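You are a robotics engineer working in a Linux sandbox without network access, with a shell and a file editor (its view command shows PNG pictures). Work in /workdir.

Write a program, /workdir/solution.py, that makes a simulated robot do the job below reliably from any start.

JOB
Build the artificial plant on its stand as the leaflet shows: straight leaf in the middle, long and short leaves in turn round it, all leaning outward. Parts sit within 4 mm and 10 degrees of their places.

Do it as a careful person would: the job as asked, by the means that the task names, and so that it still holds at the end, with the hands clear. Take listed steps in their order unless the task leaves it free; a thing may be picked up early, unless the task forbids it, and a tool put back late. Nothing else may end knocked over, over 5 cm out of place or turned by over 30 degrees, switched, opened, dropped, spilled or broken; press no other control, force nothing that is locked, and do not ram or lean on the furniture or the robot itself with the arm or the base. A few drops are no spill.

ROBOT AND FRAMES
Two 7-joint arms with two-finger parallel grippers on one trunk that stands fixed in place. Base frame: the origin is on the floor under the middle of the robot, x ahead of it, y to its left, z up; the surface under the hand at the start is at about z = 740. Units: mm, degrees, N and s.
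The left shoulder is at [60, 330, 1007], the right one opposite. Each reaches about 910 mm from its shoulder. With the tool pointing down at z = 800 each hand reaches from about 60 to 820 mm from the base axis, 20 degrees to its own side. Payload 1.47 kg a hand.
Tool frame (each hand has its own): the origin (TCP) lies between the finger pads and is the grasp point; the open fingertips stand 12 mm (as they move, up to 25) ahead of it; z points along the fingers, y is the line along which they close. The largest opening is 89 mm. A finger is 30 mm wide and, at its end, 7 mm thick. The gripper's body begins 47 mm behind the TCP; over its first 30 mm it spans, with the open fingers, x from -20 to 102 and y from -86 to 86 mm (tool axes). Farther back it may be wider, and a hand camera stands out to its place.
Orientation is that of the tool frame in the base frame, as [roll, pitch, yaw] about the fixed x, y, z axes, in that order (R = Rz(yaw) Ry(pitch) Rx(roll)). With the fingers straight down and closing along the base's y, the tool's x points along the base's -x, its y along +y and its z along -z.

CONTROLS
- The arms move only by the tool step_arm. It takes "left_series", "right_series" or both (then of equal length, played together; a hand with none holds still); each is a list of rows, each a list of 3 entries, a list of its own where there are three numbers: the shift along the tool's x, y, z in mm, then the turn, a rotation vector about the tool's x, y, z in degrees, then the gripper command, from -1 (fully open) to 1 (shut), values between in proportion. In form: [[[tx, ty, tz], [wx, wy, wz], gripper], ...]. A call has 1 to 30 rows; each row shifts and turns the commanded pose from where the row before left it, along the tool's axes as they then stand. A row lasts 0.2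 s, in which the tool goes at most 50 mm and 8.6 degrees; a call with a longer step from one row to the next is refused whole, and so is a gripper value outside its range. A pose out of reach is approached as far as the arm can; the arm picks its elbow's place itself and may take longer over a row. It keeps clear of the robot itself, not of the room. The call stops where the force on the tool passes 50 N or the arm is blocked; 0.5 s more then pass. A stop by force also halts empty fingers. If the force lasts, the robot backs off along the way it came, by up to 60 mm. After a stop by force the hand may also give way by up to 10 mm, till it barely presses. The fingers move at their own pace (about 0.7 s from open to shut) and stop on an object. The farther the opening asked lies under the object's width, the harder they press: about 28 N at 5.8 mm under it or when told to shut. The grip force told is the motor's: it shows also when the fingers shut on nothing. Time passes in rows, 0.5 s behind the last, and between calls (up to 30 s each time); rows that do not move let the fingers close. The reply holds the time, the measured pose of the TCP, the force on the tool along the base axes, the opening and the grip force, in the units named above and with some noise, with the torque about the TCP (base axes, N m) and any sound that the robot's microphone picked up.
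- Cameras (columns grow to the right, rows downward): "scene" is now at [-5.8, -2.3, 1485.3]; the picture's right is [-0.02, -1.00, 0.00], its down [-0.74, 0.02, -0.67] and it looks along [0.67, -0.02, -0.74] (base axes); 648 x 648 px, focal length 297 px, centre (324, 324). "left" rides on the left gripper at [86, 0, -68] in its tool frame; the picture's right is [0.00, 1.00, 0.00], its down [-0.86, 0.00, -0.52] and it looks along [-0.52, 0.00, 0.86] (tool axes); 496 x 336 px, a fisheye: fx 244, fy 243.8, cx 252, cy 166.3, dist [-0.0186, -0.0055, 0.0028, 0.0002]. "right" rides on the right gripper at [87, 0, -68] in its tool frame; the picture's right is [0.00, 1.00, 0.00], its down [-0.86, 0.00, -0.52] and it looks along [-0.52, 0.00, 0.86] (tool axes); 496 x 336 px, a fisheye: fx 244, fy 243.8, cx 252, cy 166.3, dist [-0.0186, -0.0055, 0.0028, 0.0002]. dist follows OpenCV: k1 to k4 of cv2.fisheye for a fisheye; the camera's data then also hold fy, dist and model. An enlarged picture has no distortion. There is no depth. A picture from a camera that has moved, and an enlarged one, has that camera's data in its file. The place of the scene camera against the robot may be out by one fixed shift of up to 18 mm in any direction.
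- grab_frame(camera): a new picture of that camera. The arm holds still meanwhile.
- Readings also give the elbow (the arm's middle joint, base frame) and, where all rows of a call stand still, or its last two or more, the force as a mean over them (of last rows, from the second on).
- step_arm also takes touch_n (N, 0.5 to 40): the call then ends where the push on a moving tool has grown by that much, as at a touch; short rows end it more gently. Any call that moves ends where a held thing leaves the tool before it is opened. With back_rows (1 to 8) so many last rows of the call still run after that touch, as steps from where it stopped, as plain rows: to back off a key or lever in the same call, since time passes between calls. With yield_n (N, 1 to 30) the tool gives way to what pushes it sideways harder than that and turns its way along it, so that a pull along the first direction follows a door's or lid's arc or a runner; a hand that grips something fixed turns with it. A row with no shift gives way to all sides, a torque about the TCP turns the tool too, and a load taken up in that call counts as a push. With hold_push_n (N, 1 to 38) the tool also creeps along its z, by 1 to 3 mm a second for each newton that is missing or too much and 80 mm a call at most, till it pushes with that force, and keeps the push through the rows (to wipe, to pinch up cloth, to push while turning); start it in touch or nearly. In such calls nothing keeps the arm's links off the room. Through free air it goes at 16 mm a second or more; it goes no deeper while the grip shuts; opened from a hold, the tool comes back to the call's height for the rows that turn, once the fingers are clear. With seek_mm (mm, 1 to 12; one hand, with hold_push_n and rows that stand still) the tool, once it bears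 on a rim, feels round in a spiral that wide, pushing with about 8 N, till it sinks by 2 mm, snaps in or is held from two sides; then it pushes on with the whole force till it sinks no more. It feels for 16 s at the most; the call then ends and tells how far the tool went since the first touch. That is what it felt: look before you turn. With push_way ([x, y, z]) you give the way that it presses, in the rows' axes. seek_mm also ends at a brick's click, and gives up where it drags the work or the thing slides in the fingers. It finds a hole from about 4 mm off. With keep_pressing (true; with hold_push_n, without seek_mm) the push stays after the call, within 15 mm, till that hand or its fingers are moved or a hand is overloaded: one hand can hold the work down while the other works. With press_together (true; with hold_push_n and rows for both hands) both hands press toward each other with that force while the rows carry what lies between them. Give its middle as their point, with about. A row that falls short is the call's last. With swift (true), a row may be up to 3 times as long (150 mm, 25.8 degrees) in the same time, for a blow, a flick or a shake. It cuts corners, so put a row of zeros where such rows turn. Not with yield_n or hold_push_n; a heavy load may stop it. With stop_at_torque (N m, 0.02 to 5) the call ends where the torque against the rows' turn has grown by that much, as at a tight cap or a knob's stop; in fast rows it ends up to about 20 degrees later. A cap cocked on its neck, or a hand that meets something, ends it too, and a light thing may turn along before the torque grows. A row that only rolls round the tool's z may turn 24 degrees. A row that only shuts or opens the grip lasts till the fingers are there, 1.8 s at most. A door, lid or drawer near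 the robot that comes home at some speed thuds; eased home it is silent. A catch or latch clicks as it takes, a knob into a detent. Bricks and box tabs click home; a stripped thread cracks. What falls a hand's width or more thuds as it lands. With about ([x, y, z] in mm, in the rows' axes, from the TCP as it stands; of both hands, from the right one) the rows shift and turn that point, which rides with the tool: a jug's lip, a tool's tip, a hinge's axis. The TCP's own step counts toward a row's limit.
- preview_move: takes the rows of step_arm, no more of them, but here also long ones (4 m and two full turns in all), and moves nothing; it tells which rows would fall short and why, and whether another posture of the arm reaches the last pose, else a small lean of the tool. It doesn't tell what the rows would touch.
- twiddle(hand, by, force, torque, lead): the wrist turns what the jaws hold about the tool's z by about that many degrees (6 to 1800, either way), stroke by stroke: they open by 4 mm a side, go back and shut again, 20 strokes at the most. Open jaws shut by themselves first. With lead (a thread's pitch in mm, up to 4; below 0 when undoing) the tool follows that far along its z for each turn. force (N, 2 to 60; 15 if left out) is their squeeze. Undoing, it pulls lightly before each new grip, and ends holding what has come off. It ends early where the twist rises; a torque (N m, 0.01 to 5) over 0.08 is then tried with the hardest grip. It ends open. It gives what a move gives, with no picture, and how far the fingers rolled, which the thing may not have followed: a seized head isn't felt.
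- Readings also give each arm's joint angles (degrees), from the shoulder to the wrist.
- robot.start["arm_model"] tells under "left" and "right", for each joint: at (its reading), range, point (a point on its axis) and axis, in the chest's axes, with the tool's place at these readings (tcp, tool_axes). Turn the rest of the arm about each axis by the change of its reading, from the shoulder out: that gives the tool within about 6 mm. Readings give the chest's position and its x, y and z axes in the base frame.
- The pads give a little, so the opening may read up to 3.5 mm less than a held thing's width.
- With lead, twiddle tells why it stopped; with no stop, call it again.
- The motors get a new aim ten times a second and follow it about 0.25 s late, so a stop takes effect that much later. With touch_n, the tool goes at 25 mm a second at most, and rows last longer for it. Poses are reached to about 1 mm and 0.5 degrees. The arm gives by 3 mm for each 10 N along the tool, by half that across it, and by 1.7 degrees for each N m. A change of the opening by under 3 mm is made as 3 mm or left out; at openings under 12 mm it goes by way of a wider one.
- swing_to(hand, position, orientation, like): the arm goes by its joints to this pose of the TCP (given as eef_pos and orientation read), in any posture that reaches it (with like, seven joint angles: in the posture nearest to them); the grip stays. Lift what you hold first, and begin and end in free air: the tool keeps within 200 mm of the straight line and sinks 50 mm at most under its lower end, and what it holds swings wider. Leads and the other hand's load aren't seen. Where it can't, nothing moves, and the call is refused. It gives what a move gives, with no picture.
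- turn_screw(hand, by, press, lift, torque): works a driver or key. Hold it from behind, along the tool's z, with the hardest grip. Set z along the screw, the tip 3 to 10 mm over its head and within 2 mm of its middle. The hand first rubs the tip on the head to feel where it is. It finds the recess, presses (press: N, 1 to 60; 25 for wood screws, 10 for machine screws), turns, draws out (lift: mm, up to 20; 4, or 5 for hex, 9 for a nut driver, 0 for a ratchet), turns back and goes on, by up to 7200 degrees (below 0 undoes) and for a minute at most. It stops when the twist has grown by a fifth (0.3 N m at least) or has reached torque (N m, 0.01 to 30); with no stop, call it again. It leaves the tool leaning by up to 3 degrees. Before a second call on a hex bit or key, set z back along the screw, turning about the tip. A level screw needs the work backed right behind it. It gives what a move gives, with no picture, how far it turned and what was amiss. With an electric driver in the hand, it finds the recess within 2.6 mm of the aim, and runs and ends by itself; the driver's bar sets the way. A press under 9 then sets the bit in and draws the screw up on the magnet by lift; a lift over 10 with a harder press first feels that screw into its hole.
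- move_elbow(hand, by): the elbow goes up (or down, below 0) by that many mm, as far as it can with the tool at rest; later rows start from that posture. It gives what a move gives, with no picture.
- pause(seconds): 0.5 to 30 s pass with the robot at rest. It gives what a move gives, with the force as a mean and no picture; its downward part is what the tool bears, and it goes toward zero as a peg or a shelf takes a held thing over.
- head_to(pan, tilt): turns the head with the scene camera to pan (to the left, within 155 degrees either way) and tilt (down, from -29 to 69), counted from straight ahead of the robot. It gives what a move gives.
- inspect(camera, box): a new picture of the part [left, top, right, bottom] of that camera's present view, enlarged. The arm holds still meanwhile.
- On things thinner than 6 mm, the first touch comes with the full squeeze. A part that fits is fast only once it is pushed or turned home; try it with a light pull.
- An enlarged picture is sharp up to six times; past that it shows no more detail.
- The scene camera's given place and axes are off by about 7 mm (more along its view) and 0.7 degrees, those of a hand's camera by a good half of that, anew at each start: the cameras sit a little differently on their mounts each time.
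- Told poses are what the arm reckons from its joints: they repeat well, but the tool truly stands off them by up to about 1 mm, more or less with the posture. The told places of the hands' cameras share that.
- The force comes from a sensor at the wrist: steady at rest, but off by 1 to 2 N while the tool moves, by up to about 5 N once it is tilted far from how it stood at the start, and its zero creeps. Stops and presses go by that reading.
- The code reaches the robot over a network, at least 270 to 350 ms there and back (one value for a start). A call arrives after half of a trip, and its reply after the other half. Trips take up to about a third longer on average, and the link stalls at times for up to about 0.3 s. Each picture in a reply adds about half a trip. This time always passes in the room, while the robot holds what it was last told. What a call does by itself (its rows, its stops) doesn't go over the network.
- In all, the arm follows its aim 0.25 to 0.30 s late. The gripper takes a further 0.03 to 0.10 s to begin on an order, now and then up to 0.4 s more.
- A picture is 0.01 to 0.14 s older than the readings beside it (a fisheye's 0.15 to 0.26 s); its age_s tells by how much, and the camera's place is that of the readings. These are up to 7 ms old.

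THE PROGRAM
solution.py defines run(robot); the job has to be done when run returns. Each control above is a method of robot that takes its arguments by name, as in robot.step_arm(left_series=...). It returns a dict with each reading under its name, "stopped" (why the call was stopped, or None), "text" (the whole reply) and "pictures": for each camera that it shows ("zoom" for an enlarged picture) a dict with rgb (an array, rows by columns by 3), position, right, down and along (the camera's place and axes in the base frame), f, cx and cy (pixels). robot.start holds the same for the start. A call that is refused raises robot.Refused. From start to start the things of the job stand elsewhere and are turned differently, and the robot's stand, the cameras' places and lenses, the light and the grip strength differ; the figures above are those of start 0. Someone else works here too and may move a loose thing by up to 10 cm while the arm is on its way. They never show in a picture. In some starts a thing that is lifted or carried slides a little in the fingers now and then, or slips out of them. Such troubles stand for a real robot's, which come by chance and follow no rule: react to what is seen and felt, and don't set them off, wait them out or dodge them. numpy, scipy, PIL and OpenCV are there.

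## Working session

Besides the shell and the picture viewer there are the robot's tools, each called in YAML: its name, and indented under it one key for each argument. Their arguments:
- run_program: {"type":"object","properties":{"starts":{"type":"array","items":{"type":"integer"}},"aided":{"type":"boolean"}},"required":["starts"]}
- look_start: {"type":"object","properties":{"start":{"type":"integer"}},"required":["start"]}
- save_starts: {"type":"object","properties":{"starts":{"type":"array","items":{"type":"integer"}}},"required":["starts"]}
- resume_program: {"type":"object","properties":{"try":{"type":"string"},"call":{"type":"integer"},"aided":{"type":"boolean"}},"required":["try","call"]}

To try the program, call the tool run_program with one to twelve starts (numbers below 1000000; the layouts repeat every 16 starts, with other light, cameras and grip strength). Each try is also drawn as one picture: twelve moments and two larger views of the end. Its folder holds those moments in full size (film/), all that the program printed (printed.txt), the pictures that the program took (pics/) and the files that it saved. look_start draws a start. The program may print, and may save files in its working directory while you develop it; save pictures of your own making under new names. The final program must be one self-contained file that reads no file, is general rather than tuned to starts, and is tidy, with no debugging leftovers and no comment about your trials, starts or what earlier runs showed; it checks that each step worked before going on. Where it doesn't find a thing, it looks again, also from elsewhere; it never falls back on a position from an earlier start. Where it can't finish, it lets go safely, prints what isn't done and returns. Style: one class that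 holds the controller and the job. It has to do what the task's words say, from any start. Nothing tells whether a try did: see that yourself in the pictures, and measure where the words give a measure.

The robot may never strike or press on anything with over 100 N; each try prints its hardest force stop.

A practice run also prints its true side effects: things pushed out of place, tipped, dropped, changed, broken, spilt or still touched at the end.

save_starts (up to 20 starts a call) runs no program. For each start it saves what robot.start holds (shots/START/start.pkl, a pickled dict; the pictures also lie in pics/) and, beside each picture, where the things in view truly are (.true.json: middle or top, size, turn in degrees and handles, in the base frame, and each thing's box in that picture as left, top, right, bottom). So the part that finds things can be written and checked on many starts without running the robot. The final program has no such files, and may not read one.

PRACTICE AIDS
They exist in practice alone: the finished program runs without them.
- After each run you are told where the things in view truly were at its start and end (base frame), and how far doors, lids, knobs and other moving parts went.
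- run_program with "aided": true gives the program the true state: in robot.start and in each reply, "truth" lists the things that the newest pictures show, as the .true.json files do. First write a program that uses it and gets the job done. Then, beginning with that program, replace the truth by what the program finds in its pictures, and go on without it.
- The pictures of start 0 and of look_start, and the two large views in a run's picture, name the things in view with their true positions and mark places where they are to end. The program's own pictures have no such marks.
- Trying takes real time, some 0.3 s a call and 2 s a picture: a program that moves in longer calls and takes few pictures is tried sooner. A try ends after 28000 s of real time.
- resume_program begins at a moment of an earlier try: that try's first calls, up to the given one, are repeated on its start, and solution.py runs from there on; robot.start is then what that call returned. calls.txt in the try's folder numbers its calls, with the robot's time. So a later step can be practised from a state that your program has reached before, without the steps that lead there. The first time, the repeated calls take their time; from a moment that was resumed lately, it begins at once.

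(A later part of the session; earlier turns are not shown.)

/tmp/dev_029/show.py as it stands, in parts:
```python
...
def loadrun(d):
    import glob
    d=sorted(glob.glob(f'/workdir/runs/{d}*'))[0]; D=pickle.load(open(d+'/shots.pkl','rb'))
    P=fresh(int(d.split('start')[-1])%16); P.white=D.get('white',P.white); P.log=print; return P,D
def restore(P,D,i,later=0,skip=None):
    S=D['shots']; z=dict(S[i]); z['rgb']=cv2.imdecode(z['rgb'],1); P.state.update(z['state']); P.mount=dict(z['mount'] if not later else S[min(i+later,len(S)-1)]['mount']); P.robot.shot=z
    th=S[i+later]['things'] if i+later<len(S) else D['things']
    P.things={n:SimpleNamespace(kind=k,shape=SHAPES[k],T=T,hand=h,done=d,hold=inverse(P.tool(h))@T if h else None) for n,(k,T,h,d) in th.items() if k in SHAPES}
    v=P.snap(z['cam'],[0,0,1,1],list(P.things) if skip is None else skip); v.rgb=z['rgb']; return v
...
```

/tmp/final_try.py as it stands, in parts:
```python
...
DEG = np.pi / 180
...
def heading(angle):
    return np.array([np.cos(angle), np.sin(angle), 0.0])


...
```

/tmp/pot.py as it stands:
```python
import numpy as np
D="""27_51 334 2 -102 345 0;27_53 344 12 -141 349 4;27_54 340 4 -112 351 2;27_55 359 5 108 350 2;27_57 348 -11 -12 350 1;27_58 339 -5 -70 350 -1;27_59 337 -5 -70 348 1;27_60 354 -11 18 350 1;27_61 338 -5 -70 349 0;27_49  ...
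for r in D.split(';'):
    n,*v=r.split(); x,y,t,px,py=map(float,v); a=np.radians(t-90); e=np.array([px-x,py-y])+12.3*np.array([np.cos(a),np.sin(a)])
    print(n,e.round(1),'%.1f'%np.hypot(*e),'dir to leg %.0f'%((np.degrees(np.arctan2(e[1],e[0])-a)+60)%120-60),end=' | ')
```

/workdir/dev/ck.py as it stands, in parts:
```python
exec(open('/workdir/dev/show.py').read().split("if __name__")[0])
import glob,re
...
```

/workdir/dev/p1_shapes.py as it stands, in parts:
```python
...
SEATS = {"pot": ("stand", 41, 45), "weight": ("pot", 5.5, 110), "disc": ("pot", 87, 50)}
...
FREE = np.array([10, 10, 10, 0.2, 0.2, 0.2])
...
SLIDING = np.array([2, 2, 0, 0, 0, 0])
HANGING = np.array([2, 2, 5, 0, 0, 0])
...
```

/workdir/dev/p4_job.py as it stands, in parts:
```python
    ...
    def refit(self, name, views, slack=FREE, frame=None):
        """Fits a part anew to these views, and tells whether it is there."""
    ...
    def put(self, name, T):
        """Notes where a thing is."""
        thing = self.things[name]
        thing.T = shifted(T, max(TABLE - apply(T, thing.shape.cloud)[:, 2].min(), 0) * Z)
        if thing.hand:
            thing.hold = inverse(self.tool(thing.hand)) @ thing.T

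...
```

```bash
cd /workdir; sed -n 1,150p dev/p1_shapes.py
```

```text
# For each kind of leaf: the tip's height, half the blade's width, and how far it leans and curls outward.
BLADES = {"short": (114.8, 15.0, 17.4, 20.8), "long": (159.8, 16.3, 15.0, 14.2), "straight": (184.7, 15.8, 0.0, 0.0)}
WIDTHS = CubicSpline([0, 0.1, 0.2, 0.35, 0.5, 0.65, 0.8, 0.9, 1],
                     [0.465, 0.635, 0.787, 0.946, 1, 0.937, 0.728, 0.485, 0.02])
PEG = 23.0
SLOT_RADIUS = 40.0
SOCKET_HEIGHT = 17.0
DISC_HEIGHT = 25.0
RACK_HEIGHT = 28.0
SITE_RADIUS = 100.0
STEPS = ["stand", "pot", "weight", "disc"] + 3 * ["short"] + 3 * ["long"] + ["straight"]
# What a part rests on, how high above that thing's origin, and from how much higher it is lowered.
SEATS = {"pot": ("stand", 41, 45), "weight": ("pot", 5.5, 110), "disc": ("pot", 87, 50)}
# From how high above its place a leaf comes down between the others.
ENTRY = {"short": 60, "long": 135, "straight": 175}


def midrib(kind, share):
    """The pose on a blade's middle line at this share of its length, z toward the tip."""
    top, _, lean, curl = BLADES[kind]
    place = [0, lean * share + curl * share ** 2, 12 + (top - 12) * share]
    return facing(place, [0, lean + 2 * curl * share, top - 12], X)


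def oblong(half_x, half_y, height, count=3):
    along, ones = np.linspace(-1, 1, count, endpoint=False), np.ones(count)
    return np.column_stack([half_x * np.r_[ones, -along, -ones, along], half_y * np.r_[along, ones, -along, -ones],
                            np.full(4 * count, float(height))])


def lathe(radii, heights, levels, count=24):
    return [circle(np.interp(h, heights, radii), h, count) for h in np.linspace(heights[0], heights[-1], levels)]


def wire(start, end, levels):
    return [apply(facing(start, end - start, Y + 0.01), ring)
            for ring in lathe([2.8, 2.8], [0, np.linalg.norm(end - start)], levels, 8)]


def shape(colour, solids, extra=()):
    """What the cameras look for (edges in a colour) and what the arms keep clear of (a cloud of points)."""
    edges = np.concatenate([loft(rings) for rings in solids])
    cloud = np.vstack([np.reshape(rings, (-1, 3)) for rings in [*solids, *extra]])
    return SimpleNamespace(colour=colour, edges=edges, cloud=cloud, green=np.zeros((0, 3)))


def leaf_shape(kind):
    """A leaf with its origin where the peg meets the collar, z along the peg and y the way it leans."""
    if kind == "straight":
        peg = [circle(2.4, -22.7, 12)] + lathe([3.9, 3.9], [-21.2, 0], 7, 12)
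    else:
        peg = [oblong(5.6, 2.0, height) for height in np.linspace(-PEG, 0, 8)]
    across = np.array([1, 0.5, 0, -0.5, -1, -1, -0.5, 0, 0.5, 1])
    blade = []
    for share in np.linspace(0, 1, 33):
        half = BLADES[kind][1] * WIDTHS(share)
        section = np.column_stack([half * across, np.repeat([0.45, -0.45], 5) - 0.16 * half * across ** 2, 0 * across])
        blade.append(apply(midrib(kind, share), section))
    body = shape("green", [peg, lathe([7.45, 7.45, 4.5], [0, 14, 22], 9, 16), blade])
    body.green = np.vstack([body.cloud, *[(section[:4] + section[1:5]) / 2 for section in blade]])
    body.foot = SimpleNamespace(colour="green", edges=body.edges[body.edges[:, 0, 2] < 12])
    return body


def stand_shape():
    """The stand with its origin on the table and x toward a leg."""
    hub, wires = 36.5 * Z, []
    for way in map(heading, np.arange(3) * 120 * DEG):
        wires += [wire(hub + 52 * way, end, 10) for end in (hub, 63.5 * way + 67 * Z, 78.6 * way + 3 * Z)]
    ring = circle(52, 36.5, 18)
    return shape("dark", wires + [wire(a, b, 4) for a, b in zip(ring, np.roll(ring, 1, 0))])


def disc_shape():
    """The disc with its origin in its top face and x toward a slot; it is known by the slots' frames."""
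    socket = lathe([10.2, 10.2], [0, SOCKET_HEIGHT], 6, 24)
    top = [circle(radius, 0, radius) for radius in (20, 30, 40, 50)]
    body = shape("green", [lathe([58, 58], [-DISC_HEIGHT, 0], 4, 48), socket], top)
    along = np.linspace(-0.7, 0.7, 5)[:, None]
    frame = np.concatenate([painted(SLOT_RADIUS * X + out * far + along * side, np.tile(out, (5, 1)))
                            for out, far, side in ((X, 5.95, 9.45 * Y), (-X, 5.95, 9.45 * Y),
                                                   (Y, 9.45, 5.95 * X), (-Y, 9.45, 5.95 * X))])
    body.edges = np.concatenate([placed(pose(turn=k * 60 * DEG * Z), frame) for k in range(6)])
    body.green = np.vstack([body.edges[:, 0], *lathe([9, 9], [0, SOCKET_HEIGHT], 6, 16)])
    body.mouths = SimpleNamespace(colour="green", edges=np.concatenate([body.edges, loft(socket)]))
    return body


def board(across, up):
    """A point of the leaflet's sloping board, from the middle of its lower edge."""
    return np.multiply.outer(across, Y) + np.multiply.outer(up, [0.5, 0, 0.866])


def leaflet_shape():
    across, up, depth = grid(np.linspace(-210, 210, 43), np.linspace(0, 306, 31), np.linspace(0, 1, 14)).T
    points = board(across, up) + np.outer(depth * (193 - up * 0.6), X)
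    return SimpleNamespace(cloud=points[(depth == 0) | (abs(across) == 210)])


def rack_shape(length, width):
    """A wooden rack; its cloud stands a little proud of it."""
    body = shape("wood", [[oblong(length / 2, width / 2, height, 16) for height in (0, 14, RACK_HEIGHT)]])
    sides = [np.linspace(-side / 2 - 1.5, side / 2 + 1.5, int(side / 4)) for side in (length, width)]
    points = grid(*sides, np.linspace(4, RACK_HEIGHT, 5))
    body.cloud = points[(abs(points) == points.max(0)).any(1)]
    return body


SHAPES = {
    "leaflet": leaflet_shape(),
    "stand": stand_shape(),
    "pot": shape("red", [lathe([50.2, 54, 57.6, 62.3, 64.5, 65.8], [0, 20, 40, 60, 78, 97.6], 13, 48)]),
    "weight": shape("grey", [lathe([45, 45], [0, 22], 4, 48), lathe([10, 10], [22, 52], 7, 16)],
                    [circle(radius, 22, radius) for radius in (20, 28, 36)]),
    "disc": disc_shape(),
    **{kind: leaf_shape(kind) for kind in BLADES},
}

# What marks a thing from above: a height, and rings (colour, inner and outer radius, weight) at that height.
TARGETS = {
    "disc": (DISC_HEIGHT, [("dark", 0, 56, 1), ("dark", 64, 80, -1), ("green", 33, 47, 2), ("red", 0, 56, -1)]),
    "pot": (97, [("red", 0, 62, 1), ("red", 72, 90, -1)]),
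    "weight": (50, [("dark", 0, 8, 1), ("dark", 18, 40, -1), ("green", 0, 25, -2), ("red", 0, 40, -1)]),
    "stand": (36.5, [("dark", 49, 55, 1), ("dark", 36, 44, -0.5), ("dark", 60, 68, -0.5)]),
}
SYMMETRY = {"disc": 60 * DEG, "stand": 120 * DEG}
# Patches of colour in the leaflet's drawings: colour, place across and up the board.
PRINT = [("red", 83, 202), ("red", -20, 51), ("green", -20, 95), ("green", -141, 104), ("green", -113, 85),
         ("green", -111, 51), ("green", -171, 51), ("green", -141, 35), ("green", 170, 93), ("green", 80, 90)]
CELL = 3.0
CELLS = grid(np.arange(200, 1060, CELL), np.arange(-780, 780, CELL), [TABLE]).reshape(-1, 520, 3).astype(np.float32)
# How readily a fit shifts and turns a thing: anywhere, on the table, on its seat, hanging by its knob, between
# the pads (in the tool's axes), or standing in a slot.
FREE = np.array([10, 10, 10, 0.2, 0.2, 0.2])
FLAT = np.array([10, 10, 0, 0, 0, 0.2])
SLIDING = np.array([2, 2, 0, 0, 0, 0])
HANGING = np.array([2, 2, 5, 0, 0, 0])
PINCHED = np.array([5, 0.7, 5, 0.03, 0.15, 0.003])
STANDING = np.array([0.15, 0.15, 2, 0.05, 0.05, 0.01])
# Ways for a camera to look.
STEEP = [heading(angle) / 2 - Z for angle in range(6)]
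OBLIQUE = [heading(angle) - 0.7 * Z for angle in range(6)]

# Where the cameras go for the survey (x, y to the own side, z, slant forward), and the parts of the view that are used.
STATIONS = [(380, 420, 1230, 0), (660, 420, 1200, 0), (660, 130, 1200, 0), (380, 130, 1230, 0), (510, 290, 1280, 0.45)]
TILES = [(90, 10, 262, 220), (242, 10, 414, 220)]

OPEN = 89.0
```

```bash
cd /workdir; cat > /tmp/pot2.py <<'F'
import numpy as np,re
D=re.search('"""(.*)"""',open('/tmp/pot.py').read(),re.S).group(1)+";31_67 339 3 -102 350 1;31_53 344 11 -141 351 1;31_55 362 4 108 350 0;31_58 337 -1 -90 350 0;31_73 357 -9 33 351 0;31_69 342 9 -141 353 -3"
S=[];P=[]
for r in D.split(';'):
    n,*v=r.split(); x,y,t,px,py=map(float,v); a=np.radians(t-90); c=np.array([x,y])-12.3*np.array([np.cos(a),np.sin(a)])
    site=np.round((c-[350,0])/6)*6+[350,0]
    S.append(c-site);P.append([px,py]-site); print(n,S[-1].round(1),P[-1],end=' | ')
S=np.array(S);P=np.array(P);print();print(S.mean(0),S.std(0),np.hypot(*S.T).max(),P.mean(0),P.std(0))
F
python /tmp/pot2.py; sed -n 1,366p dev/p3_eye.py | sed -n 1,215p
```

```text
27_51 [ 2.  -0.6] [1. 0.] | 27_53 [1.7 2.4] [-1.  4.] | 27_54 [ 1.4 -0.6] [1. 2.] | 27_55 [-2.7  1.2] [0. 2.] | 27_57 [0.6 1. ] [0. 1.] | 27_58 [ 0.6 -0.8] [ 0. -1.] | 27_59 [-1.4 -0.8] [-2.  1.] | 27_60 [0.2 0.7] [0. 1.] | 27_61 [-0.4 -0.8] [-1.  0.] | 27_49 [ 0.6 -0.2] [1. 1.] | 28_49 [1.6 0.2] [2. 1.] | 28_52 [-0.1 -1. ] [1. 0.] | 28_56 [ 0.2 -0. ] [1. 0.] | 28_62 [-0.2 -0.3] [1. 0.] | 28_63 [0.9 1.9] [1. 2.] | 28_64 [ 0.6 -0.2] [1. 1.] | 28_66 [0.8 1.1] [0. 1.] | 28_65 [-1.4 -2.2] [-2. -2.] | 28_68 [-0.  -1.2] [1. 0.] | 28_72 [ 0.2 -2. ] [0. 0.] | 28_78 [ 0.6 -0.2] [ 2. -1.] | 28_79 [-0.1 -1.1] [ 0. -2.] | 29_67 [-0.1  0. ] [3. 2.] | 29_69 [-1.4  1.3] [2. 0.] | 29_70 [0.4 1.4] [1.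 0.] | 29_71 [ 0.3 -0.8] [ 0. -2.] | 29_73 [-0.7  0.3] [-3.  1.] | 29_74 [-1.4 -0.8] [-2.  1.] | 29_75 [ 0.6 -0.2] [0. 0.] | 29_76 [ 0.2 -0.3] [1. 0.] | 29_77 [0.5 0.6] [0. 0.] | 29_82 [0.8 1.1] [2. 2.] | 31_67 [1.  0.4] [0. 1.] | 31_53 [1.7 1.4] [1. 1.] | 31_55 [0.3 0.2] [0. 0.] | 31_58 [-0.7 -1. ] [0. 0.] | 31_73 [0.3 1.3] [1. 0.] | 31_69 [-0.3 -0.6] [ 3. -3.] | 
[0.18705163 0.02858811] [0.97442962 1.04546022] 2.998136497717592 [0.42105263 0.36842105] [1.29027902 1.30628144]

    # Pictures

    @staticmethod
    def table_colour(rgb):
        light = np.log(cv2.blur(rgb.astype(np.float32), (5, 5)) + 12).reshape(-1, 3)
        light = light[light.sum(1) > np.percentile(light.sum(1), 65)]
        return np.median(light - light.mean(1, keepdims=True), 0)

    def snap(self, hand, box, skip=()):
        """An enlarged picture as maps of colours, with how near the robot and the things not skipped come in it."""
        shot = self.robot.inspect(camera=hand, box=[int(edge) for edge in box])["pictures"]["zoom"]
        light = np.log(cv2.GaussianBlur(shot["rgb"].astype(np.float32), (0, 0), 0.7) + 12) - self.white[hand]
        tint = light @ np.float32([-1.5, 2.5, -1])
        green, red = np.clip((tint - 0.1) / 0.45, 0, 1), np.clip(-tint / 0.3, 0, 1)
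        warmth = light[..., 0] - light[..., 2]
        dark = -light.mean(2) / 0.6
        maps = {"green": green, "red": red, "dark": dark, "grey": dark - 2.5 * red,
                "wood": np.clip((warmth - 0.3) / 0.25, 0, 1) * (red < 0.5) * (green < 0.5)}
        told = facing(shot["position"], shot["along"], shot["right"])
        view = SimpleNamespace(hand=hand, told=told, camera=told @ self.mount[hand], maps=maps, focal=shot["f"],
                               centre=np.array([shot["cx"], shot["cy"]]) - 0.5, size=light.shape[:2])
        fingers = gripper(self.state[hand + "_grip_width"])[:-len(HAND)]
        view.robot = np.vstack([self.body(OTHER[hand]), carried(self.tool(hand), fingers)])
        return self.shade(view, skip)

    def shade(self, view, names):
        """Notes in a view how near the robot and all but the named things come, and blots out those things' green."""
        others = {name: thing for name, thing in self.things.items() if name not in names}
        solid = [as_balls(self.cloud(name), 2.5 if thing.kind in BLADES else 5) for name, thing in others.items()]
        green = [as_balls(apply(thing.T, thing.shape.green), 2.2)
                 for thing in others.values() if thing.kind in (*BLADES, "disc")]
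        view.depth = np.full(view.size, 1e4, np.float32)
        for balls, share in ((np.vstack([view.robot, *solid]), 1), (np.vstack([np.zeros((0, 4)), *green]), 0)):
            pixels, depths = self.project(view, balls[:, :3])
            radii = balls[:, 3] * view.focal / np.maximum(depths, 1)
            inside = (depths > 25) & (abs(pixels - view.size[0] / 2).max(1) < view.size[0] / 2 + radii)
            for k in sorted(np.flatnonzero(inside), key=lambda k: -depths[k]):
                centre = int(pixels[k, 0]), int(pixels[k, 1])
                cv2.circle(view.depth, centre, int(radii[k] + 1), float(share * depths[k]), -1)
        return view

    @staticmethod
    def project(view, points):
        back = inverse(view.camera).astype(points.dtype)
        local = (points.reshape(-1, 3) @ back[:3, :3].T + back[:3, 3]).reshape(points.shape)
        pixels = local[..., :2] * (view.focal / np.maximum(local[..., 2:], 1)) + view.centre.astype(points.dtype)
        return pixels, local[..., 2]

    def sample(self, view, colour, points):
        """The colour's value at a table of points; not a number where they are hidden or outside the picture."""
        pixels, depths = self.project(view, points)
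        pixels = pixels.astype(np.float32)
        values = cv2.remap(view.maps[colour], pixels, None, cv2.INTER_LINEAR, borderValue=np.nan)
        values[depths > cv2.remap(view.depth, pixels, None, cv2.INTER_NEAREST) + 12] = np.nan
        return values

    def blend(self, views, colour, points, least=1):
        """The colour's mean over the views that show each point, if there are enough of them."""
        values = np.array([self.sample(view, colour, points) for view in views])
        seen = np.isfinite(values).sum(0)
        return np.where(seen >= least, np.nansum(values, 0) / np.maximum(seen, 1), np.nan).astype(np.float32)

    def peek(self, hand, point, radius, skip=()):
        """A picture of a point's surroundings from where the hand is."""
        local = apply(inverse(self.tool(hand) @ CAMERA), point)
        distance = np.linalg.norm(local)
        middle = np.array([252, 166]) + 242 * np.arccos(local[2] / distance) * unit(local[:2])
        half = max(244 * np.arctan(radius / distance), 30)
        middle = np.clip(middle, 30, [466, 306])
        return self.snap(hand, np.clip(np.r_[middle - half, middle + half], 0, [496, 336, 496, 336]), skip)

    def look(self, hand, point, radius, skip=(), ways=(-Z,), distance=270.0, earlier=(), roll=None):
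        """Takes the hand's camera to where it sees the point well, nearly along one of the ways and not as earlier."""
        ways, count = unit(ways), 240
        rays = unit(ways[self.random.integers(len(ways), size=count)]
                    + self.random.normal(size=(count, 3)) * self.random.uniform(0, 0.6, (count, 1)))
        ranges = distance * self.random.uniform(1, 1.4, count)
        tools = np.array([facing(point - ray * far, ray, heading(self.random.uniform(0, 7)))
                          for ray, far in zip(rays, ranges)]) @ pose(turn=-10 * DEG * X) @ inverse(CAMERA)
        postures, cost = self.plan(hand, tools[:, None])
        postures = postures[:, 0]
        lines = point - rays[:, None] * np.arange(22, distance, 10)[:, None]
        sight = self.room(hand, skip, table=False)(as_balls(lines, 0))
        cost += 0.3 * abs(postures - self.joints(hand)).max(1) * (roll is None) + ranges / distance
        cost += 3 * np.arccos(np.minimum((rays @ ways.T).max(1), 1)) + np.maximum(16 - sight, 0) / 4
        if roll is not None:
            cost += abs(postures[:, 6] - roll)
        for view in earlier:
            cost += 4 * np.exp((rays @ unit(point - view.camera[:3, 3]) - 1) / 0.1)
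        cost[(self.posture_gap(hand, postures, self.room(hand)) < 22) | (rays[:, 2] > -0.35)] = np.inf
        for k in np.argsort(cost)[:4]:
            if np.isfinite(cost[k]) and self.travel(hand, postures[k]):
                return [self.peek(hand, point, radius, skip)]
        return []

    def look_round(self, point, radius, skip=(), ways=STEEP, count=2, distance=270.0, hand=None):
        """Pictures of a point's surroundings from several sides, by this hand or else by the nearer one."""
        views = []
        if hand is None:
            hand = nearer_hand(point)
            self.park(OTHER[hand])
        for _ in range(count):
            views += self.look(hand, point, radius, skip, ways, distance, views)
        return views

    def look_at_plant(self):
        return self.look_round(apply(self.things["disc"].T, 70 * Z), 140, list(self.things), OBLIQUE, 3, 300)

    # Fitting shapes to pictures

    @staticmethod
    def outline(view, edges):
        """The points of a shape's outline in a view, and the outward direction at each."""
        rays = edges[:, 0] - view.camera[:3, 3]
        first, second = np.einsum("nij,nj->in", edges[:, 1:], rays)
        on = first * second < 0
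        return edges[on, 0], unit(edges[on, 1] * abs(second[on, None]) + edges[on, 2] * abs(first[on, None]))

    def borders(self, view, colour, edges, span):
        """Where the colour ends near each outline point that shows: point, direction, offset, contrast and span."""
        points, ways = self.outline(view, edges)
        span = np.hypot(span, 3.5 * np.linalg.norm(edges[0, 0] - view.camera[:3, 3]) / view.focal)
        steps = np.linspace(-span, span, 17)
        values = self.sample(view, colour, points[:, None] + ways[:, None] * steps[:, None])
        shown = np.isfinite(values[:, 6:11]).all(1)
        falls = np.nan_to_num(values[shown, :-2] - values[shown, 2:])
        beside = abs(np.arange(15) - np.argmax(falls * (1 - 0.5 * (steps[1:-1] / span) ** 2), 1)[:, None])
        weights = np.maximum(falls, 0) ** 2 * (beside <= 2)
        offsets = weights @ steps[1:-1] / (weights.sum(1) + 1e-9)
        contrast = np.clip((falls * (beside <= 3)).sum(1) / 1.6, 0, 1)
        return np.column_stack([points[shown], ways[shown], offsets, contrast, np.full(len(offsets), span)])

    def fit(self, shape, T, views, spans, slack, frame=None):
        """The pose near T at which the shape's outline lies on the pictures' borders, and how much of it does."""
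        for span in spans:
            edges, axes = placed(T, shape.edges), pose(T[:3, 3]) if frame is None else frame
            found = np.vstack([self.borders(view, shape.colour, edges, span) for view in views])
            points, ways = apply(inverse(axes), found[:, :3]), found[:, 3:6] @ axes[:3, :3]
            offsets, contrast, searched = found[:, 6:].T
            J = np.hstack([ways, np.cross(points, ways)]) * slack / searched[:, None]
            offsets, change = offsets / searched, np.zeros(6)
            for _ in range(3):
                weights = contrast ** 2 / (1 + (5 * (offsets - J @ change)) ** 2)
                change = np.linalg.solve(J.T @ (J * weights[:, None]) + np.eye(6) / 4, J.T @ (weights * offsets))
            T = moved(T, axes, change * slack)
        return T, (contrast * np.exp(-(3 * offsets) ** 2)).sum() / (len(offsets) + 15)

    def scan(self, kind, T, views, span):
        """The level shift and turn of an upright thing at which its outline has the most contrast."""
        shape, found = SHAPES[kind], []
        shifts = grid(*[np.arange(-span, span + 1, 2)] * 2, [0]).astype(np.float32)[:, None]
        for angle in np.arange(-0.5, 0.5, 1 / 20) * SYMMETRY[kind] if kind in SYMMETRY else [0]:
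            turned, total = T @ pose(turn=angle * Z), 0
            for view in views:
                outline = self.outline(view, placed(turned, shape.edges))
                points, ways = (part[::len(part) // 100 + 1] for part in outline)
                inner, outer = (self.sample(view, shape.colour, shifts + np.float32(points + ways * k))
                                for k in (-1.5, 1.5))
                total = total + np.nansum(np.minimum(inner - outer, 0.8), 1)
            found.append((total.max(), shifted(turned, shifts[total.argmax(), 0])))
        return max(found, key=lambda each: each[0])[1]

    def showing(self, views, point, most=5):
        """The views that show the point's surroundings, the nearest first."""
        probes = point + circle(25, 0, 6)[None]
        views = [view for view in views if np.isfinite(self.sample(view, "dark", probes)).mean() > 0.6]
        return sorted(views, key=lambda view: np.linalg.norm(view.camera[:3, 3] - point))[:most]

    # Finding things

    def enter(self, name, kind, T, form=None):
        form = form or SHAPES[kind]
        self.things[name] = SimpleNamespace(kind=kind, shape=form, T=T, hand=None, hold=None, done=False)
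        self.put(name, T)

    def find_table(self, views):
        """How far inside the table's edge each cell lies."""
        dark = self.blend(views, "dark", CELLS)
        bright = ndimage.binary_opening(dark < np.nanpercentile(dark, 40) + 1, iterations=2)
        labels = ndimage.label(bright & (self.blend(views, "green", CELLS) < 0.15))[0]
        top = labels == np.bincount(labels[labels > 0]).argmax()
        inside = cv2.fillConvexPoly(np.zeros(top.shape, np.uint8), cv2.convexHull(np.argwhere(top)[:, ::-1]), 1)
        self.inset = ndimage.distance_transform_edt(np.pad(inside, 1))[1:-1, 1:-1] * CELL

    def find_upright(self, kind, views, alone=False):
        """Looks all over the table for the stand, the pot, the weight or the disc; alone judges by single views."""
        height, rings = TARGETS[kind]
        radius, score, layers = np.hypot(*np.mgrid[-30:31, -30:31]) * CELL, 0, {}
        for colour, inner, outer, weight in rings:
            if colour not in layers:
                layer = self.blend(views, colour, CELLS + np.float32(height * Z))
                layers[colour] = np.nan_to_num(layer, nan=np.nanmedian(layer))
            ring = np.float32((radius >= inner) & (radius <= outer))
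            score = score + weight * cv2.filter2D(layers[colour], -1, ring / ring.sum())
        peaks = (score == ndimage.maximum_filter(score, 15)) & (self.inset > 42)
        found = [(None, 0)]
        cells = CELLS[peaks][np.argsort(-score[peaks])[:20]]
        guesses = [pose(cell + (kind == "disc") * DISC_HEIGHT * Z) for cell in cells]
        if kind in SEATS and kind == self.remaining()[0]:
            guesses.append(self.seats(kind)[0])
        for T in guesses:
            near = self.showing(views, T[:3, 3] + (kind != "disc") * height * Z, 1 if alone else 4)
            if near:
                T = self.scan(kind, T, near, 14 if alone else 6)
                found.append(self.fit(SHAPES[kind], T, near, [3, 1, 1], FLAT))
        T, match = max(found, key=lambda each: each[1])
        self.log(kind, [round(f[1], 2) for f in found[1:]])
        if match > 0.25:
            self.enter(kind, kind, T)

    def find_leaflet(self, views):
        places, found = CELLS[len(CELLS) // 2::2, ::2], []
        for angle in np.arange(-24, 25, 4) * DEG:
            T = pose(turn=angle * Z)
```

```bash
cd /workdir; cat dev/off.py; cat dev/show.py; sed -n 215,245p dev/p1_shapes.py; sed -n 150,215p dev/p1_shapes.py
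```

```text
import pickle,time,sys
src=''.join(open(f'/workdir/dev/{p}.py').read() for p in('p0_geo','p1_shapes','p2_arm','p3_eye'))
import os
if os.path.exists('/workdir/dev/p4_job.py'): src+=open('/workdir/dev/p4_job.py').read()
open('/tmp/joined.py','w').write(src); exec(compile(src,'/tmp/joined.py','exec'))
np.set_printoptions(suppress=True,precision=1,linewidth=160)
class Fake:
    def __init__(s,st): s.start=st
    def inspect(s,**k): return {'pictures':{'zoom':s.shot}}
def fresh(s,verbose=False):
    P=Planter(Fake(pickle.load(open(f'/workdir/shots/{s}/start.pkl','rb')))); P.log=print if verbose else lambda *a:None
    return P
def replay(P,z):
    for h,k in(('left','left'),('right','right_pose')):
        p,R=z[k]; P.state[h+'_eef_pos']=p; P.state[h+'_orientation']=Rotation.from_matrix(R).as_euler('xyz',degrees=True)
        P.state[h+'_joint angles']=np.degrees(P.rest[h])
    P.robot.shot=z; v=P.snap(z['cam'],[0,0,1,1]); v.rgb=z['rgb']; return v
KN={'three-legged plant stand':'stand','clay pot':'pot','cement weight':'weight','pebble disc':'disc','long leaf':'long','short leaf':'short','straight leaf':'straight'}
def truth(s):
    import json,glob
    o={}
    for f in glob.glob(f'/workdir/shots/{s}/pics/*.true.json'):
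        for t in json.load(open(f))['things']: o[t['name'],tuple(t['centre'])]=t
    if os.path.exists(f'/workdir/runs/008_start{s}/truth.pkl'):
        o={(t['name'],tuple(t['centre'])):t for t in pickle.load(open(f'/workdir/runs/008_start{s}/truth.pkl','rb'))}
    return list(o.values())
def mid(t):
    c=t.shape.cloud; return apply(t.T,(c.min(0)+c.max(0))/2)
def compare(P,tr):
    out=[]
    for t in tr:
        k=KN.get(t['name'])
        if not k: continue
        c=[(np.linalg.norm(mid(x)-t['centre']),n) for n,x in P.things.items() if x.kind==k]
        if not c or min(c)[0]>25: out.append(f"MISS {k} {t['centre']} tilt{t['tilt']}"); continue
        x=P.things[min(c)[1]]; dt=np.degrees(np.arccos(np.clip(x.T[2,2],-1,1)))-t['tilt']
        out.append(f"{k[:3]}:{min(c)[0]:.1f}"+(f"/{dt:.0f}" if k in BLADES else ''))
    return ' '.join(out)
def drawing(P,v,k=1):
    im=cv2.resize(v.rgb[...,::-1],None,fx=k,fy=k)
    for t in [t for t in P.things.values() if t.hand] or P.things.values():
        pts=P.outline(v,placed(t.T,t.shape.edges))[0] if hasattr(t.shape,'edges') else apply(t.T,t.shape.cloud)[::3]
        for p in P.project(v,pts)[0]:
            if abs(p).max()<3000: cv2.circle(im,tuple(np.int32((p+.5)*k*16-8).tolist()),10,(0,0,255),-1,cv2.LINE_AA,4)
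    return im
# show.py run idx,idx [W] [ncols] : shots with the outlines of things as known two shots later
exec(open('/workdir/dev/off.py').read())
def loadrun(d):
    import glob
    d=sorted(glob.glob(f'/workdir/runs/{d}*'))[0]; D=pickle.load(open(d+'/shots.pkl','rb'))
    P=fresh(int(d.split('start')[-1])%16); P.white=D.get('white',P.white); P.log=print; return P,D
def restore(P,D,i,later=0,skip=None):
    S=D['shots']; z=dict(S[i]); z['rgb']=cv2.imdecode(z['rgb'],1); P.state.update(z['state']); P.mount=dict(z['mount'] if not later else S[min(i+later,len(S)-1)]['mount']); P.robot.shot=z
    th=S[i+later]['things'] if i+later<len(S) else D['things']
    P.things={n:SimpleNamespace(kind=k,shape=SHAPES[k],T=T,hand=h,done=d,hold=inverse(P.tool(h))@T if h else None) for n,(k,T,h,d) in th.items() if k in SHAPES}
    v=P.snap(z['cam'],[0,0,1,1],list(P.things) if skip is None else skip); v.rgb=z['rgb']; return v
if __name__=='__main__' and sys.argv[0].endswith('show.py'):
    P,D=loadrun(sys.argv[1]); W=int(sys.argv[3]) if len(sys.argv)>3 else 496; nc=int(sys.argv[4]) if len(sys.argv)>4 else 4; ims=[]
    for a in sys.argv[2].split(','):
        i=int(a.rstrip('+r')); v=restore(P,D,i,a.count('+'))
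        im=v.rgb[...,::-1].copy() if 'r' in a else drawing(P,v); im=cv2.resize(im,(W,W),interpolation=cv2.INTER_AREA); cv2.putText(im,a,(3,14),0,.5,(0,255,255),1); ims.append(im)
    while len(ims)%nc: ims.append(0*ims[0])
    cv2.imwrite('/tmp/s.png',np.vstack([np.hstack(ims[i:i+nc]) for i in range(0,len(ims),nc)]))
        grasps.append((shifted(tool, place - corners[corners[:, 2].argmin()]), cost, 2 * round(halves.max()) + 10))
    return [np.array(column) for column in zip(*grasps)]


def leaf_seats(kind):
    """The poses on the disc that are meant for leaves of this kind."""
    angles = np.arange(60 * (kind == "short"), 360, 120) * DEG
    places = [SOCKET_HEIGHT * Z if kind == "straight" else SLOT_RADIUS * heading(angle) for angle in angles]
    return np.array([pose(place, (angle - 90 * DEG) * Z) for place, angle in zip(places, angles)])


def upright_grasps(kind):
    """Tool poses on the stand's spoke, the pot's rim, the weight's knob or the disc's socket, with their costs."""
    touch, turns = {"stand": (pose([28, 0, 36.5], np.pi * X) @ pose(-14 * Z), 3),
                    "pot": (pose([0, 63.2, 86], (np.pi - 4 * DEG) * X) @ pose(-8 * Z), 24),
                    "weight": (pose(51 * Z, np.pi * X), 24),
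                    "disc": (pose(28 * Z, np.pi * X), 24)}[kind]
    options = grid(np.arange(turns) * 2 * np.pi / turns, [0, np.pi], np.radians([0, -15, 15, -30, 30]))
    tip, poses = pose(fingertip(20) * Z), []
    for turn, flip, lean in options:
        upright = pose(15 * abs(np.sin(lean)) * Z, turn * Z) @ touch @ pose(turn=flip * Z)
        poses.append(upright @ tip @ pose(turn=lean * Y) @ inverse(tip))
    return np.array(poses), 8 * abs(options[:, 2])


ROLL_STEP = 15 * DEG
COLLAR_GRASPS = collar_grasps()
# For each kind: the opening before the grip, and the least and the most that the jaws read when they hold it.
GRIPS = {"stand": (24, 1.5, 9), "pot": (24, 1, 9), "weight": (40, 16, 23), "disc": (38, 16, 25),
         **{kind: (29, 1, 36) for kind in BLADES}}
OPEN = 89.0
CAMERA = pose([86.5, 0, -68], np.column_stack([Y, unit([-0.855, 0, -0.52]), unit([-0.52, 0, 0.855])]))
# Behind the fingers, as balls: the wrist, the camera on its bracket, the box opposite to it and the plug.
HAND = [[0, 0, -175, 48], [0, 0, -205, 50], [0, 0, -240, 52], [86, 0, -68, 28], [82, 0, -92, 26], [55, 0, -125, 22],
        [-42, 0, -103, 30], [0, 52, -172, 17]]
MAST = as_balls(grid([-30], [0], np.arange(760, 1560, 50)), 50)


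def fingertip(opening):
    """How far the fingertips stand ahead of the TCP."""
    return np.sqrt(55 ** 2 - (opening / 2 - 10) ** 2) - 29.8


def gripper(opening):
    """The hand as balls in the tool frame."""
    pad, tip = opening / 2, fingertip(opening)
    finger = [[x, pad + y, tip, 0] for x in (-15, 15) for y in (0, 7)]
    for back, radius, count in ((3.5, 3.5, 5), (10, 5, 4), (19, 7, 3), (30, 9, 3), (44, 14, 1)):
        finger += [[x, pad + radius, tip - back, radius] for x in np.linspace(radius - 15, 15 - radius, count)]
    finger += [[0, pad + 18, tip - 61, 17], [0, pad / 2 + 38, tip / 2 - 76, 22]]
    half = finger + [[0, 20, -74, 25], [0, 21, -108, 39], [0, 18, -145, 40]]
    return np.vstack([half, np.multiply(half, [1, -1, 1, 1]), HAND])


def collar_grasps():
    """Tool poses on a leaf that take it by the collar.

    With each come its cost, the height up to which the pads reach, and whether they could twist the blade.
    """
    tip, heights, grasps = fingertip(15), np.arange(-80, 80), []
    for lean, bite, end in grid(np.arange(-70, 71, 10) * DEG, [4.5, 6.4, 9, 13], [12, 20, 28, 36]):
        T = facing((tip * np.cos(lean) + 15 * abs(np.sin(lean)) - bite) * Y, [0, -np.cos(lean), -np.sin(lean)], Z)
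        x, _, z = apply(inverse(T), np.outer(heights, Z)).T
        within_pad = np.min([15 - abs(x), tip - z, z + 37 - tip], 0)
        shift = end - heights[within_pad > 0].max()
        depth = within_pad[abs(heights + shift - 7) < 7].max()
        if depth > 1.5:
            for roll, flip in grid(np.arange(24) * ROLL_STEP, [0, np.pi]):
                blade_in_the_way = max((11 + 0.38 * end) * abs(np.cos(roll)) - 15.6, 0)
                cost = 0.9 * abs(lean) + abs(9 - bite) / 8 + max(5 - depth, 0) / 2 + (end - 12) / 8
                cost += 0.5 * abs(np.sin(roll)) + blade_in_the_way / 3
                twists = end > 12 and abs(np.sin(2 * roll)) > 0.6
                grasps.append((pose(turn=roll * Z) @ shifted(T, shift * Z) @ pose(turn=flip * Z), cost, end, twists))
    return [np.array(column) for column in zip(*grasps)]


def blade_grasps(kind):
    """Tool poses on a leaf that take its blade by the faces, from the tip."""
    pad = midrib(kind, 1 - 34 / (BLADES[kind][0] - 12)) @ pose(-0.9 * Y, np.pi * Y)
    return np.array([pad @ pose(turn=flip * Z) @ pose(-6.5 * Z) for flip in (0, np.pi)])


def edge_grasps(kind, T):
    """Tool poses that pinch the blade of a leaf lying at T from above, edge to edge, each with its cost and opening."""
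    grasps = []
    tilts = np.radians([10, -10, 25, -25, 40, -40, 55, -55])
    for share, tilt, side in grid([0.2, 0.35, 0.5, 0.65, 0.85], tilts, [1, -1]):
        rib, halves = T @ midrib(kind, share), BLADES[kind][1] * WIDTHS(share + np.array([0, -0.15, 0.15]))
        along = unit(rib[:3, 2] * [1, 1, 0])
        tool = facing(0 * Z, np.tan(tilt) * along - Z, side * along)
        corners = apply(tool, grid([-15, 15], [0], [fingertip(20)]))
        height = apply(rib, halves[0] * grid([-1, 1], [-0.16], [0]))[:, 2].min() - TABLE
        place = [*rib[:2, 3], TABLE + max(height - 8, 1.5)]
        on_its_back, camera_low = T[2, 1] > 0.7, tool[2, 0] < -0.3
        cost = 7 + max(4 - height, 0) / 2 + 2 * (on_its_back and share < 0.8) + 2 * camera_low
        grasps.append((shifted(tool, place - corners[corners[:, 2].argmin()]), cost, 2 * round(halves.max()) + 10))
```

```bash
cd /workdir; sed -n 215,366p dev/p3_eye.py | grep -n "def " ; sed -n '/def fit_near/,/^$/p;/def disc_marks/,$p' dev/p3_eye.py; dev/seg 031_start69 900 1700 150 | grep "^==\|TROUBLE\|^truth\|^above\|^pot off\|contact" | cut -c1-150 | head -90
```

```text
11:    def find_racks(self, views):
23:    def green_space(self, views):
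35:    def streak(self, points):
52:    def best_fit(self, guesses, views, slack=FREE, frame=None):
62:    def fit_near(self, kind, T, views, slack, frame):
72:    def leaf_guesses(middle, axis, shifts):
80:    def enter_leaf(self, kind, T, views):
86:        def unexplained(points):
90:    def find_planted(self, views):
101:    def find_leaves(self, views, earlier):
125:    def named(self, kind):
130:    def disc_marks(self, view, T):
136:    def adjust(self, batches):
138:        def errors(x):
    def fit_near(self, kind, T, views, slack, frame):
        """The pose and match of a part, fitted from T, or from poses round it if that is better and no view objects."""
        guesses = [(kind, moved(T, frame, change)) for change in self.random.normal(size=(12, 6)) * slack / 2.5]
        near = self.fit(SHAPES[kind], T, views, [4, 3, 2, 1.5, 1.5], slack, frame)
        far = self.best_fit(guesses, views, slack, frame)[1:]
        weakest = [min(self.fit(SHAPES[kind], found, [view], [1.5], 0 * slack)[1] for view in views)
                   for found, _ in (near, far)]
        return far if far[1] > 1.1 * near[1] and weakest[1] >= 0.6 * weakest[0] else near

    def disc_marks(self, view, T):
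        """Where the six slots of a disc near T show in a view, or None."""
        T = self.fit(SHAPES["disc"], self.scan("disc", T, [view], 16), [view], [3, 2], FLAT)[0]
        T, match = self.fit(SHAPES["disc"], T, [view], [2, 1, 0.5, 0.5], FREE / 3)
        return self.project(view, apply(T, circle(SLOT_RADIUS, 0, 6)))[0] if match > 0.35 else None

    def adjust(self, batches):
        """The cameras' places on their mounts that suit all batches of views best, the disc's last pose, the misfit."""
        def errors(x):
            mounts, rows = {hand: pose(x[k:k + 3], x[k + 3:k + 6]) for hand, k in zip(SIDE, (0, 6))}, []
            for (T, views), change in zip(batches, x[12:].reshape(-1, 6)):
                slots = apply(T @ pose(change[:3], change[3:]), circle(SLOT_RADIUS, 0, 6))
                for view in views:
                    view.camera = view.told @ mounts[view.hand]
                    pixels, depths = self.project(view, slots)
                    error = (pixels - view.marks) * depths[:, None] / view.focal
                    rows += [error.mean(0) / 0.6, (error - error.mean(0)).ravel() / 0.15]
            return np.concatenate(rows + [x / scale])
        scale = np.concatenate([[4, 4, 4, 0.01, 0.01, 0.01]] * 2 + [[50, 50, 2, 0.02, 0.02, 1]] * len(batches))
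        x = least_squares(errors, 0 * scale, x_scale=scale).x
        last = errors(x)[:-len(x)].reshape(-1, 14)[-len(batches[-1][1]):]
        mounts = {hand: pose(x[k:k + 3], x[k + 3:k + 6]) for hand, k in zip(SIDE, (0, 6))}
        return mounts, batches[-1][0] @ pose(x[-6:-3], x[-3:]), 0.6 * np.sqrt(np.mean(last[:, :2] ** 2))
== stack [disc] @ 910
truth 913 stand [349.7 -0.6] pot [352. -2.] weight [353. -3.] disc [353. -4.]
truth 915 stand [349.7 -0.6] pot [352. -2.] weight [353. -3.] disc [354. -4.]
truth 920 stand [349.7 -0.6] pot [352. -2.] weight [353. -3.] disc [355. -4.]
truth 921 stand [349.7 -0.6] pot [352. -2.] weight [353. -3.] disc [354. -4.]
truth 925 stand [349.7 -0.6] pot [352. -2.] weight [354. -3.] disc [354. -4.]
truth 926 stand [349.7 -0.6] pot [353. -4.] weight [354. -4.] disc [355. -4.]
truth 927 stand [349.7 -0.6] pot [353. -3.] weight [355. -4.] disc [354. -4.]
above [-0.3 0.7 -0.8]
truth 928 stand [349.7 -0.6] pot [353. -3.] weight [355. -4.] disc [354. -3.]
pot offset 4.57 [ 3.7 -2.6]
== advance [pot] @ 962
truth 974 stand [349.7 -0.6] pot [353. -3.] weight [355. -4.] disc [353. -4.]
truth 975 stand [349.7 -0.6] pot [353. -3.] weight [355. -4.] disc [353. -3.]
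TROUBLE the disc slipped out @ 975
== survey [70] @ 980
== survey [70] @ 1013
== advance [pot] @ 1048
TROUBLE the fingers met something on their way to the pot @ 1062
== survey [70] @ 1065
== survey [70] @ 1097
== advance [pot] @ 1133
TROUBLE the fingers met something on their way to the pot @ 1150
== survey [70] @ 1153
== survey [70] @ 1186
== advance [pot] @ 1218
TROUBLE the fingers met something on their way to the pot @ 1232
== survey [70] @ 1235
== survey [70] @ 1268
== advance [pot] @ 1303
TROUBLE the fingers met something on their way to the pot @ 1316
== survey [70] @ 1319
== survey [70] @ 1357
== advance [pot] @ 1391
TROUBLE the fingers met something on their way to the pot @ 1406
== survey [70] @ 1409
== survey [70] @ 1441
== advance [pot] @ 1474
TROUBLE the fingers met something on their way to the pot @ 1486
== survey [70] @ 1489
== survey [70] @ 1521
== advance [pot] @ 1554
TROUBLE the fingers met something on their way to the pot @ 1567
== survey [70] @ 1570
== survey [70] @ 1606
== advance [pot] @ 1640
TROUBLE the fingers met something on their way to the pot @ 1655
```

```bash
cd /workdir; export OMP_NUM_THREADS=1 OPENBLAS_NUM_THREADS=1; cat > /tmp/est.py <<'F'
import sys,glob
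exec(open('/workdir/dev/show.py').read().split("if __name__")[0])
def tr(z):
    t=z['truth']; t=t['things'] if isinstance(t,dict) else t
    o={}
    for x in t:
        n=x['name'].split()[-1]
        o[n]=(np.array(x['centre'],float)-(n=='stand')*12.3*heading((x['yaw']-90)*DEG))[:2]
    return o
out={}
for d in sorted(glob.glob('/workdir/runs/03[01]_*')):
    P,D=loadrun(d.split('/')[-1]); P.log=lambda*a:None; S=D['shots']
    for i in range(2,len(S)):
        held=[(n,h) for n,(k,T,h,dn) in S[i]['things'].items() if h and n in SEATS]
        if not held or S[i]['cam']!=held[0][1] or S[i-1]['cam']==held[0][1] or S[i-2]['cam']==held[0][1]: continue
        name=held[0][0]; base=SEATS[name][0]
        if not S[i-2]['things'][name][2]: continue
        own=restore(P,D,i); V=[restore(P,D,j) for j in (i-1,i-2)]
        t={}
        for j in (i-2,i-1,i): t.update(tr(S[j]))
        if name not in t or base not in t: continue
        true=t[base]-t[name]; T0={n:P.things[n].T.copy() for n in (name,base)}
        def f(n,views,slack):
            for k in T0: P.put(k,T0[k])
            ok=P.refit(n,views,slack); return P.things[n].T[:2,3].copy() if ok else np.full(2,np.nan)
        sl=HANGING if name=='weight' else FREE/2
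        b2=f(base,V,SLIDING); n3=f(name,V+[own],sl); n2=f(name,V,HANGING); n1=f(name,[own],SLIDING); b1=f(base,[own],SLIDING); b3=f(base,V+[own],SLIDING)
        E=dict(cur=b2-n3,other=b2-n2,own=b1-n1,all=b3-n3,own3=b1-n3)
        print(d[-11:],i,name,held[0][1][0],' '.join('%s %s'%(k,(e-true).round(1)) for k,e in E.items()),flush=True)
        for k,e in E.items(): out.setdefault((name,k),[]).append(np.hypot(*(e-true)))
for k,v in out.items(): print(k,len(v),'rms %.2f max %.2f nan %d'%(np.sqrt(np.nanmean(np.square(v))),np.nanmax(v),np.isnan(v).sum()))
F
python /tmp/est.py 2>&1 | sed 's/  */ /g' | tail -75
```

```text
030_start53 38 pot l cur [-0.9 0.8] other [ 0.3 -1. ] own [0.3 0.7] all [-0.6 0.7] own3 [0.9 0.5]
030_start53 47 weight l cur [-1.8 1.3] other [-1.4 1.2] own [-0.4 -0. ] all [-1.5 1.4] own3 [-0.2 0.3]
030_start53 55 disc l cur [-1.7 2.2] other [-0.6 1.3] own [0.8 0.5] all [-1.7 2.2] own3 [0.1 0.4]
030_start55 41 pot l cur [-0.7 1.8] other [ 0.7 -0.7] own [ 0.3 -0.1] all [-0.4 1.6] own3 [1.1 1.2]
030_start55 73 weight l cur [-0.9 0.4] other [-0. 0.5] own [ 0.3 -0. ] all [-0.8 0.3] own3 [ 1. -0.]
030_start55 81 disc l cur [-1.2 -0.5] other [-0.5 -1.1] own [ 0.1 -1.4] all [-1. -0.4] own3 [ 0.2 -0.7]
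030_start67 45 pot l cur [-1.7 1.8] other [0.2 1.3] own [ 0.5 -0.5] all [-1.6 1.4] own3 [-1.7 -0.4]
030_start67 55 pot r cur [ 0.7 -0.6] other [ 0.6 -0.8] own [ 0.7 -1.1] all [ 0.6 -0.6] own3 [ 0.4 -0.8]
030_start67 64 weight l cur [-0.9 2. ] other [-1. 1.6] own [-0.2 0.3] all [-0.8 1.8] own3 [-0.3 0.2]
030_start67 72 disc l cur [-0.8 1.4] other [-1.3 0.9] own [-0.1 -0.5] all [-0.7 1. ] own3 [-0.1 -0.3]
030_start69 38 pot l cur [ 1.1 -1.2] other [ 1.2 -1.4] own [0.1 0.1] all [ 0.9 -1.1] own3 [-0.8 -0.1]
030_start69 47 weight l cur [ 1.9 -1.5] other [ 0.6 -0.2] own [0.1 0.4] all [ 1.6 -1.2] own3 [-0.2 0.8]
030_start69 55 disc l cur [ 1.5 -1.9] other [-0.1 -0. ] own [-1.3 -0.1] all [ 1.2 -2. ] own3 [-0.5 -0. ]
031_start53 44 pot l cur [-2.1 1.5] other [-0.1 -1.1] own [0. 0.5] all [-1.8 1.4] own3 [-0.4 1.1]
031_start53 53 weight l cur [-1.7 0.6] other [ 0.3 -0.3] own [ 0.2 -1.3] all [-1.5 0.7] own3 [ 0.4 -1.4]
031_start53 64 disc l cur [-2. 0.2] other [-1.1 0.2] own [nan nan] all [-1.9 0.2] own3 [nan nan]
031_start55 66 pot l cur [-4.5 1.3] other [-1. -0.9] own [-0.8 -0.5] all [-4.4 1.1] own3 [-2.2 -0.7]
031_start55 76 pot l cur [-3.8 2.3] other [-1.5 -0.8] own [-1. -0.3] all [-3.5 2.2] own3 [-1.7 1.7]
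031_start55 85 weight l cur [-2.1 0.1] other [-1.1 0.1] own [-0. -1.2] all [-2. 0.1] own3 [0.3 0.2]
031_start55 98 disc l cur [-1.8 1.1] other [-1.1 0.9] own [ 0.2 -0.7] all [-1.7 1. ] own3 [-0.1 0.3]
031_start55 124 pot l cur [-2. 1.5] other [-1.2 -0.4] own [-0.9 0.3] all [-1.8 1.5] own3 [0.1 1.2]
031_start55 133 weight r cur [-0.9 -0.2] other [-0.9 0.2] own [-0.1 -0.2] all [-0.9 -0.2] own3 [-2.7 0. ]
031_start55 144 disc l cur [-2.1 0.9] other [-0.9 0.4] own [ 0.5 -0.4] all [-1.9 0.6] own3 [0.2 0.1]
031_start55 172 disc l cur [-1.7 0.5] other [-1. 0.5] own [0.9 0. ] all [-1.5 0.2] own3 [0.3 0.1]
031_start58 38 pot l cur [-0.2 0.3] other [1.1 0.3] own [0.5 0.2] all [-0.1 0.2] own3 [0.3 0.3]
031_start58 47 weight l cur [ 0.1 -0.2] other [ 0.4 -0.2] own [ 1.1 -0.5] all [ 0.2 -0.3] own3 [ 0.7 -0.3]
031_start58 58 disc l cur [-0.8 -0.2] other [-0.1 -0.2] own [ 0.4 -1. ] all [-0.7 -0.3] own3 [ 0. -0.7]
031_start67 45 pot l cur [-0.4 1.2] other [-0.4 -0. ] own [-0.5 -0.5] all [-0.3 0.8] own3 [-0.8 -0.6]
031_start67 54 weight l cur [-1.3 0.7] other [-1.6 0.5] own [-0.4 -0.6] all [-1. 0.4] own3 [-0.6 -0.6]
031_start67 65 disc l cur [0.4 0.7] other [0.1 0.6] own [ 1.1 -0.1] all [0.5 0.5] own3 [ 0.8 -0.1]
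031_start69 38 pot l cur [-0.3 0.3] other [ 0.9 -1.9] own [-0.7 0.5] all [-0.6 0.5] own3 [-1.1 0.7]
031_start69 48 pot l cur [ 1.2 -0.7] other [ 0.2 -0.4] own [0. 0.6] all [ 1. -0.6] own3 [-0.6 0.5]
031_start69 58 pot l cur [ 0.5 -0.5] other [-0.4 -0. ] own [-1.1 0.8] all [-0.1 -0.2] own3 [-1.6 0.6]
031_start69 68 pot l cur [0.5 0.4] other [-0.2 0. ] own [-0.9 1.5] all [0.3 0.4] own3 [-1.4 1.1]
031_start69 78 pot l cur [ 0.1 -0. ] other [ 0.7 -1.2] own [0.1 0.4] all [-0.1 0.1] own3 [-1. 0.7]
031_start69 133 weight l cur [ 1.7 -1.6] other [-0.2 -0.6] own [0.2 0.2] all [ 1.1 -1. ] own3 [0.2 0. ]
031_start69 144 disc l cur [ 2.9 -2.5] other [ 0.7 -1.5] own [-0.8 -0.7] all [ 2.5 -2.5] own3 [ 0.4 -0.7]
031_start69 170 pot l cur [0.5 0.5] other [ 0.8 -0.7] own [-0.4 1.4] all [0.2 0.5] own3 [-0.7 1. ]
031_start69 179 weight l cur [ 2.1 -1. ] other [ 0.8 -0.7] own [-0.4 -0. ] all [ 1.2 -0.1] own3 [-0.1 0. ]
031_start69 190 disc l cur [ 1.4 -1.2] other [-0.3 -0.9] own [-1. 0.5] all [ 1.2 -1.1] own3 [-0.3 0.1]
031_start69 216 pot l cur [ 0. -0.4] other [ 0.3 -0.8] own [-0.6 0.7] all [-0.2 -0.3] own3 [-1.1 0.6]
031_start69 225 weight l cur [ 1.6 -1.9] other [ 0.2 -0.8] own [0.3 0.1] all [ 1.1 -1.6] own3 [ 0.3 -0. ]
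031_start69 236 disc l cur [ 2.7 -2.2] other [ 1.7 -1.6] own [nan nan] all [ 2.5 -2. ] own3 [ 0.6 -0.3]
031_start73 38 pot l cur [-0.5 0.3] other [-0.1 1. ] own [-1.6 1.4] all [-0.7 0. ] own3 [-1. -0.3]
031_start73 47 weight l cur [0.9 0.7] other [0.2 1.1] own [0.6 0.4] all [0.7 0.9] own3 [-0.2 0.8]
031_start73 58 disc l cur [ 0.7 -1.4] other [ 0.4 -1. ] own [-0.7 0.1] all [-0.4 0.1] own3 [-0.6 0.1]
('pot', 'cur') 19 rms 1.99 max 4.68 nan 0
('pot', 'other') 19 rms 1.18 max 2.10 nan 0
('pot', 'own') 19 rms 1.05 max 2.10 nan 0
('pot', 'all') 19 rms 1.82 max 4.55 nan 0
('pot', 'own3') 19 rms 1.40 max 2.43 nan 0
('weight', 'cur') 13 rms 1.87 max 2.45 nan 0
('weight', 'other') 13 rms 1.10 max 1.85 nan 0
('weight', 'own') 13 rms 0.72 max 1.35 nan 0
('weight', 'all') 13 rms 1.51 max 2.01 nan 0
('weight', 'own3') 13 rms 1.01 max 2.68 nan 0
('disc', 'cur') 14 rms 2.22 max 3.82 nan 0
('disc', 'other') 14 rms 1.26 max 2.39 nan 0
('disc', 'own') 14 rms 0.99 max 1.44 nan 2
('disc', 'all') 14 rms 2.02 max 3.54 nan 0
('disc', 'own3') 14 rms 0.56 max 0.83 nan 1
```

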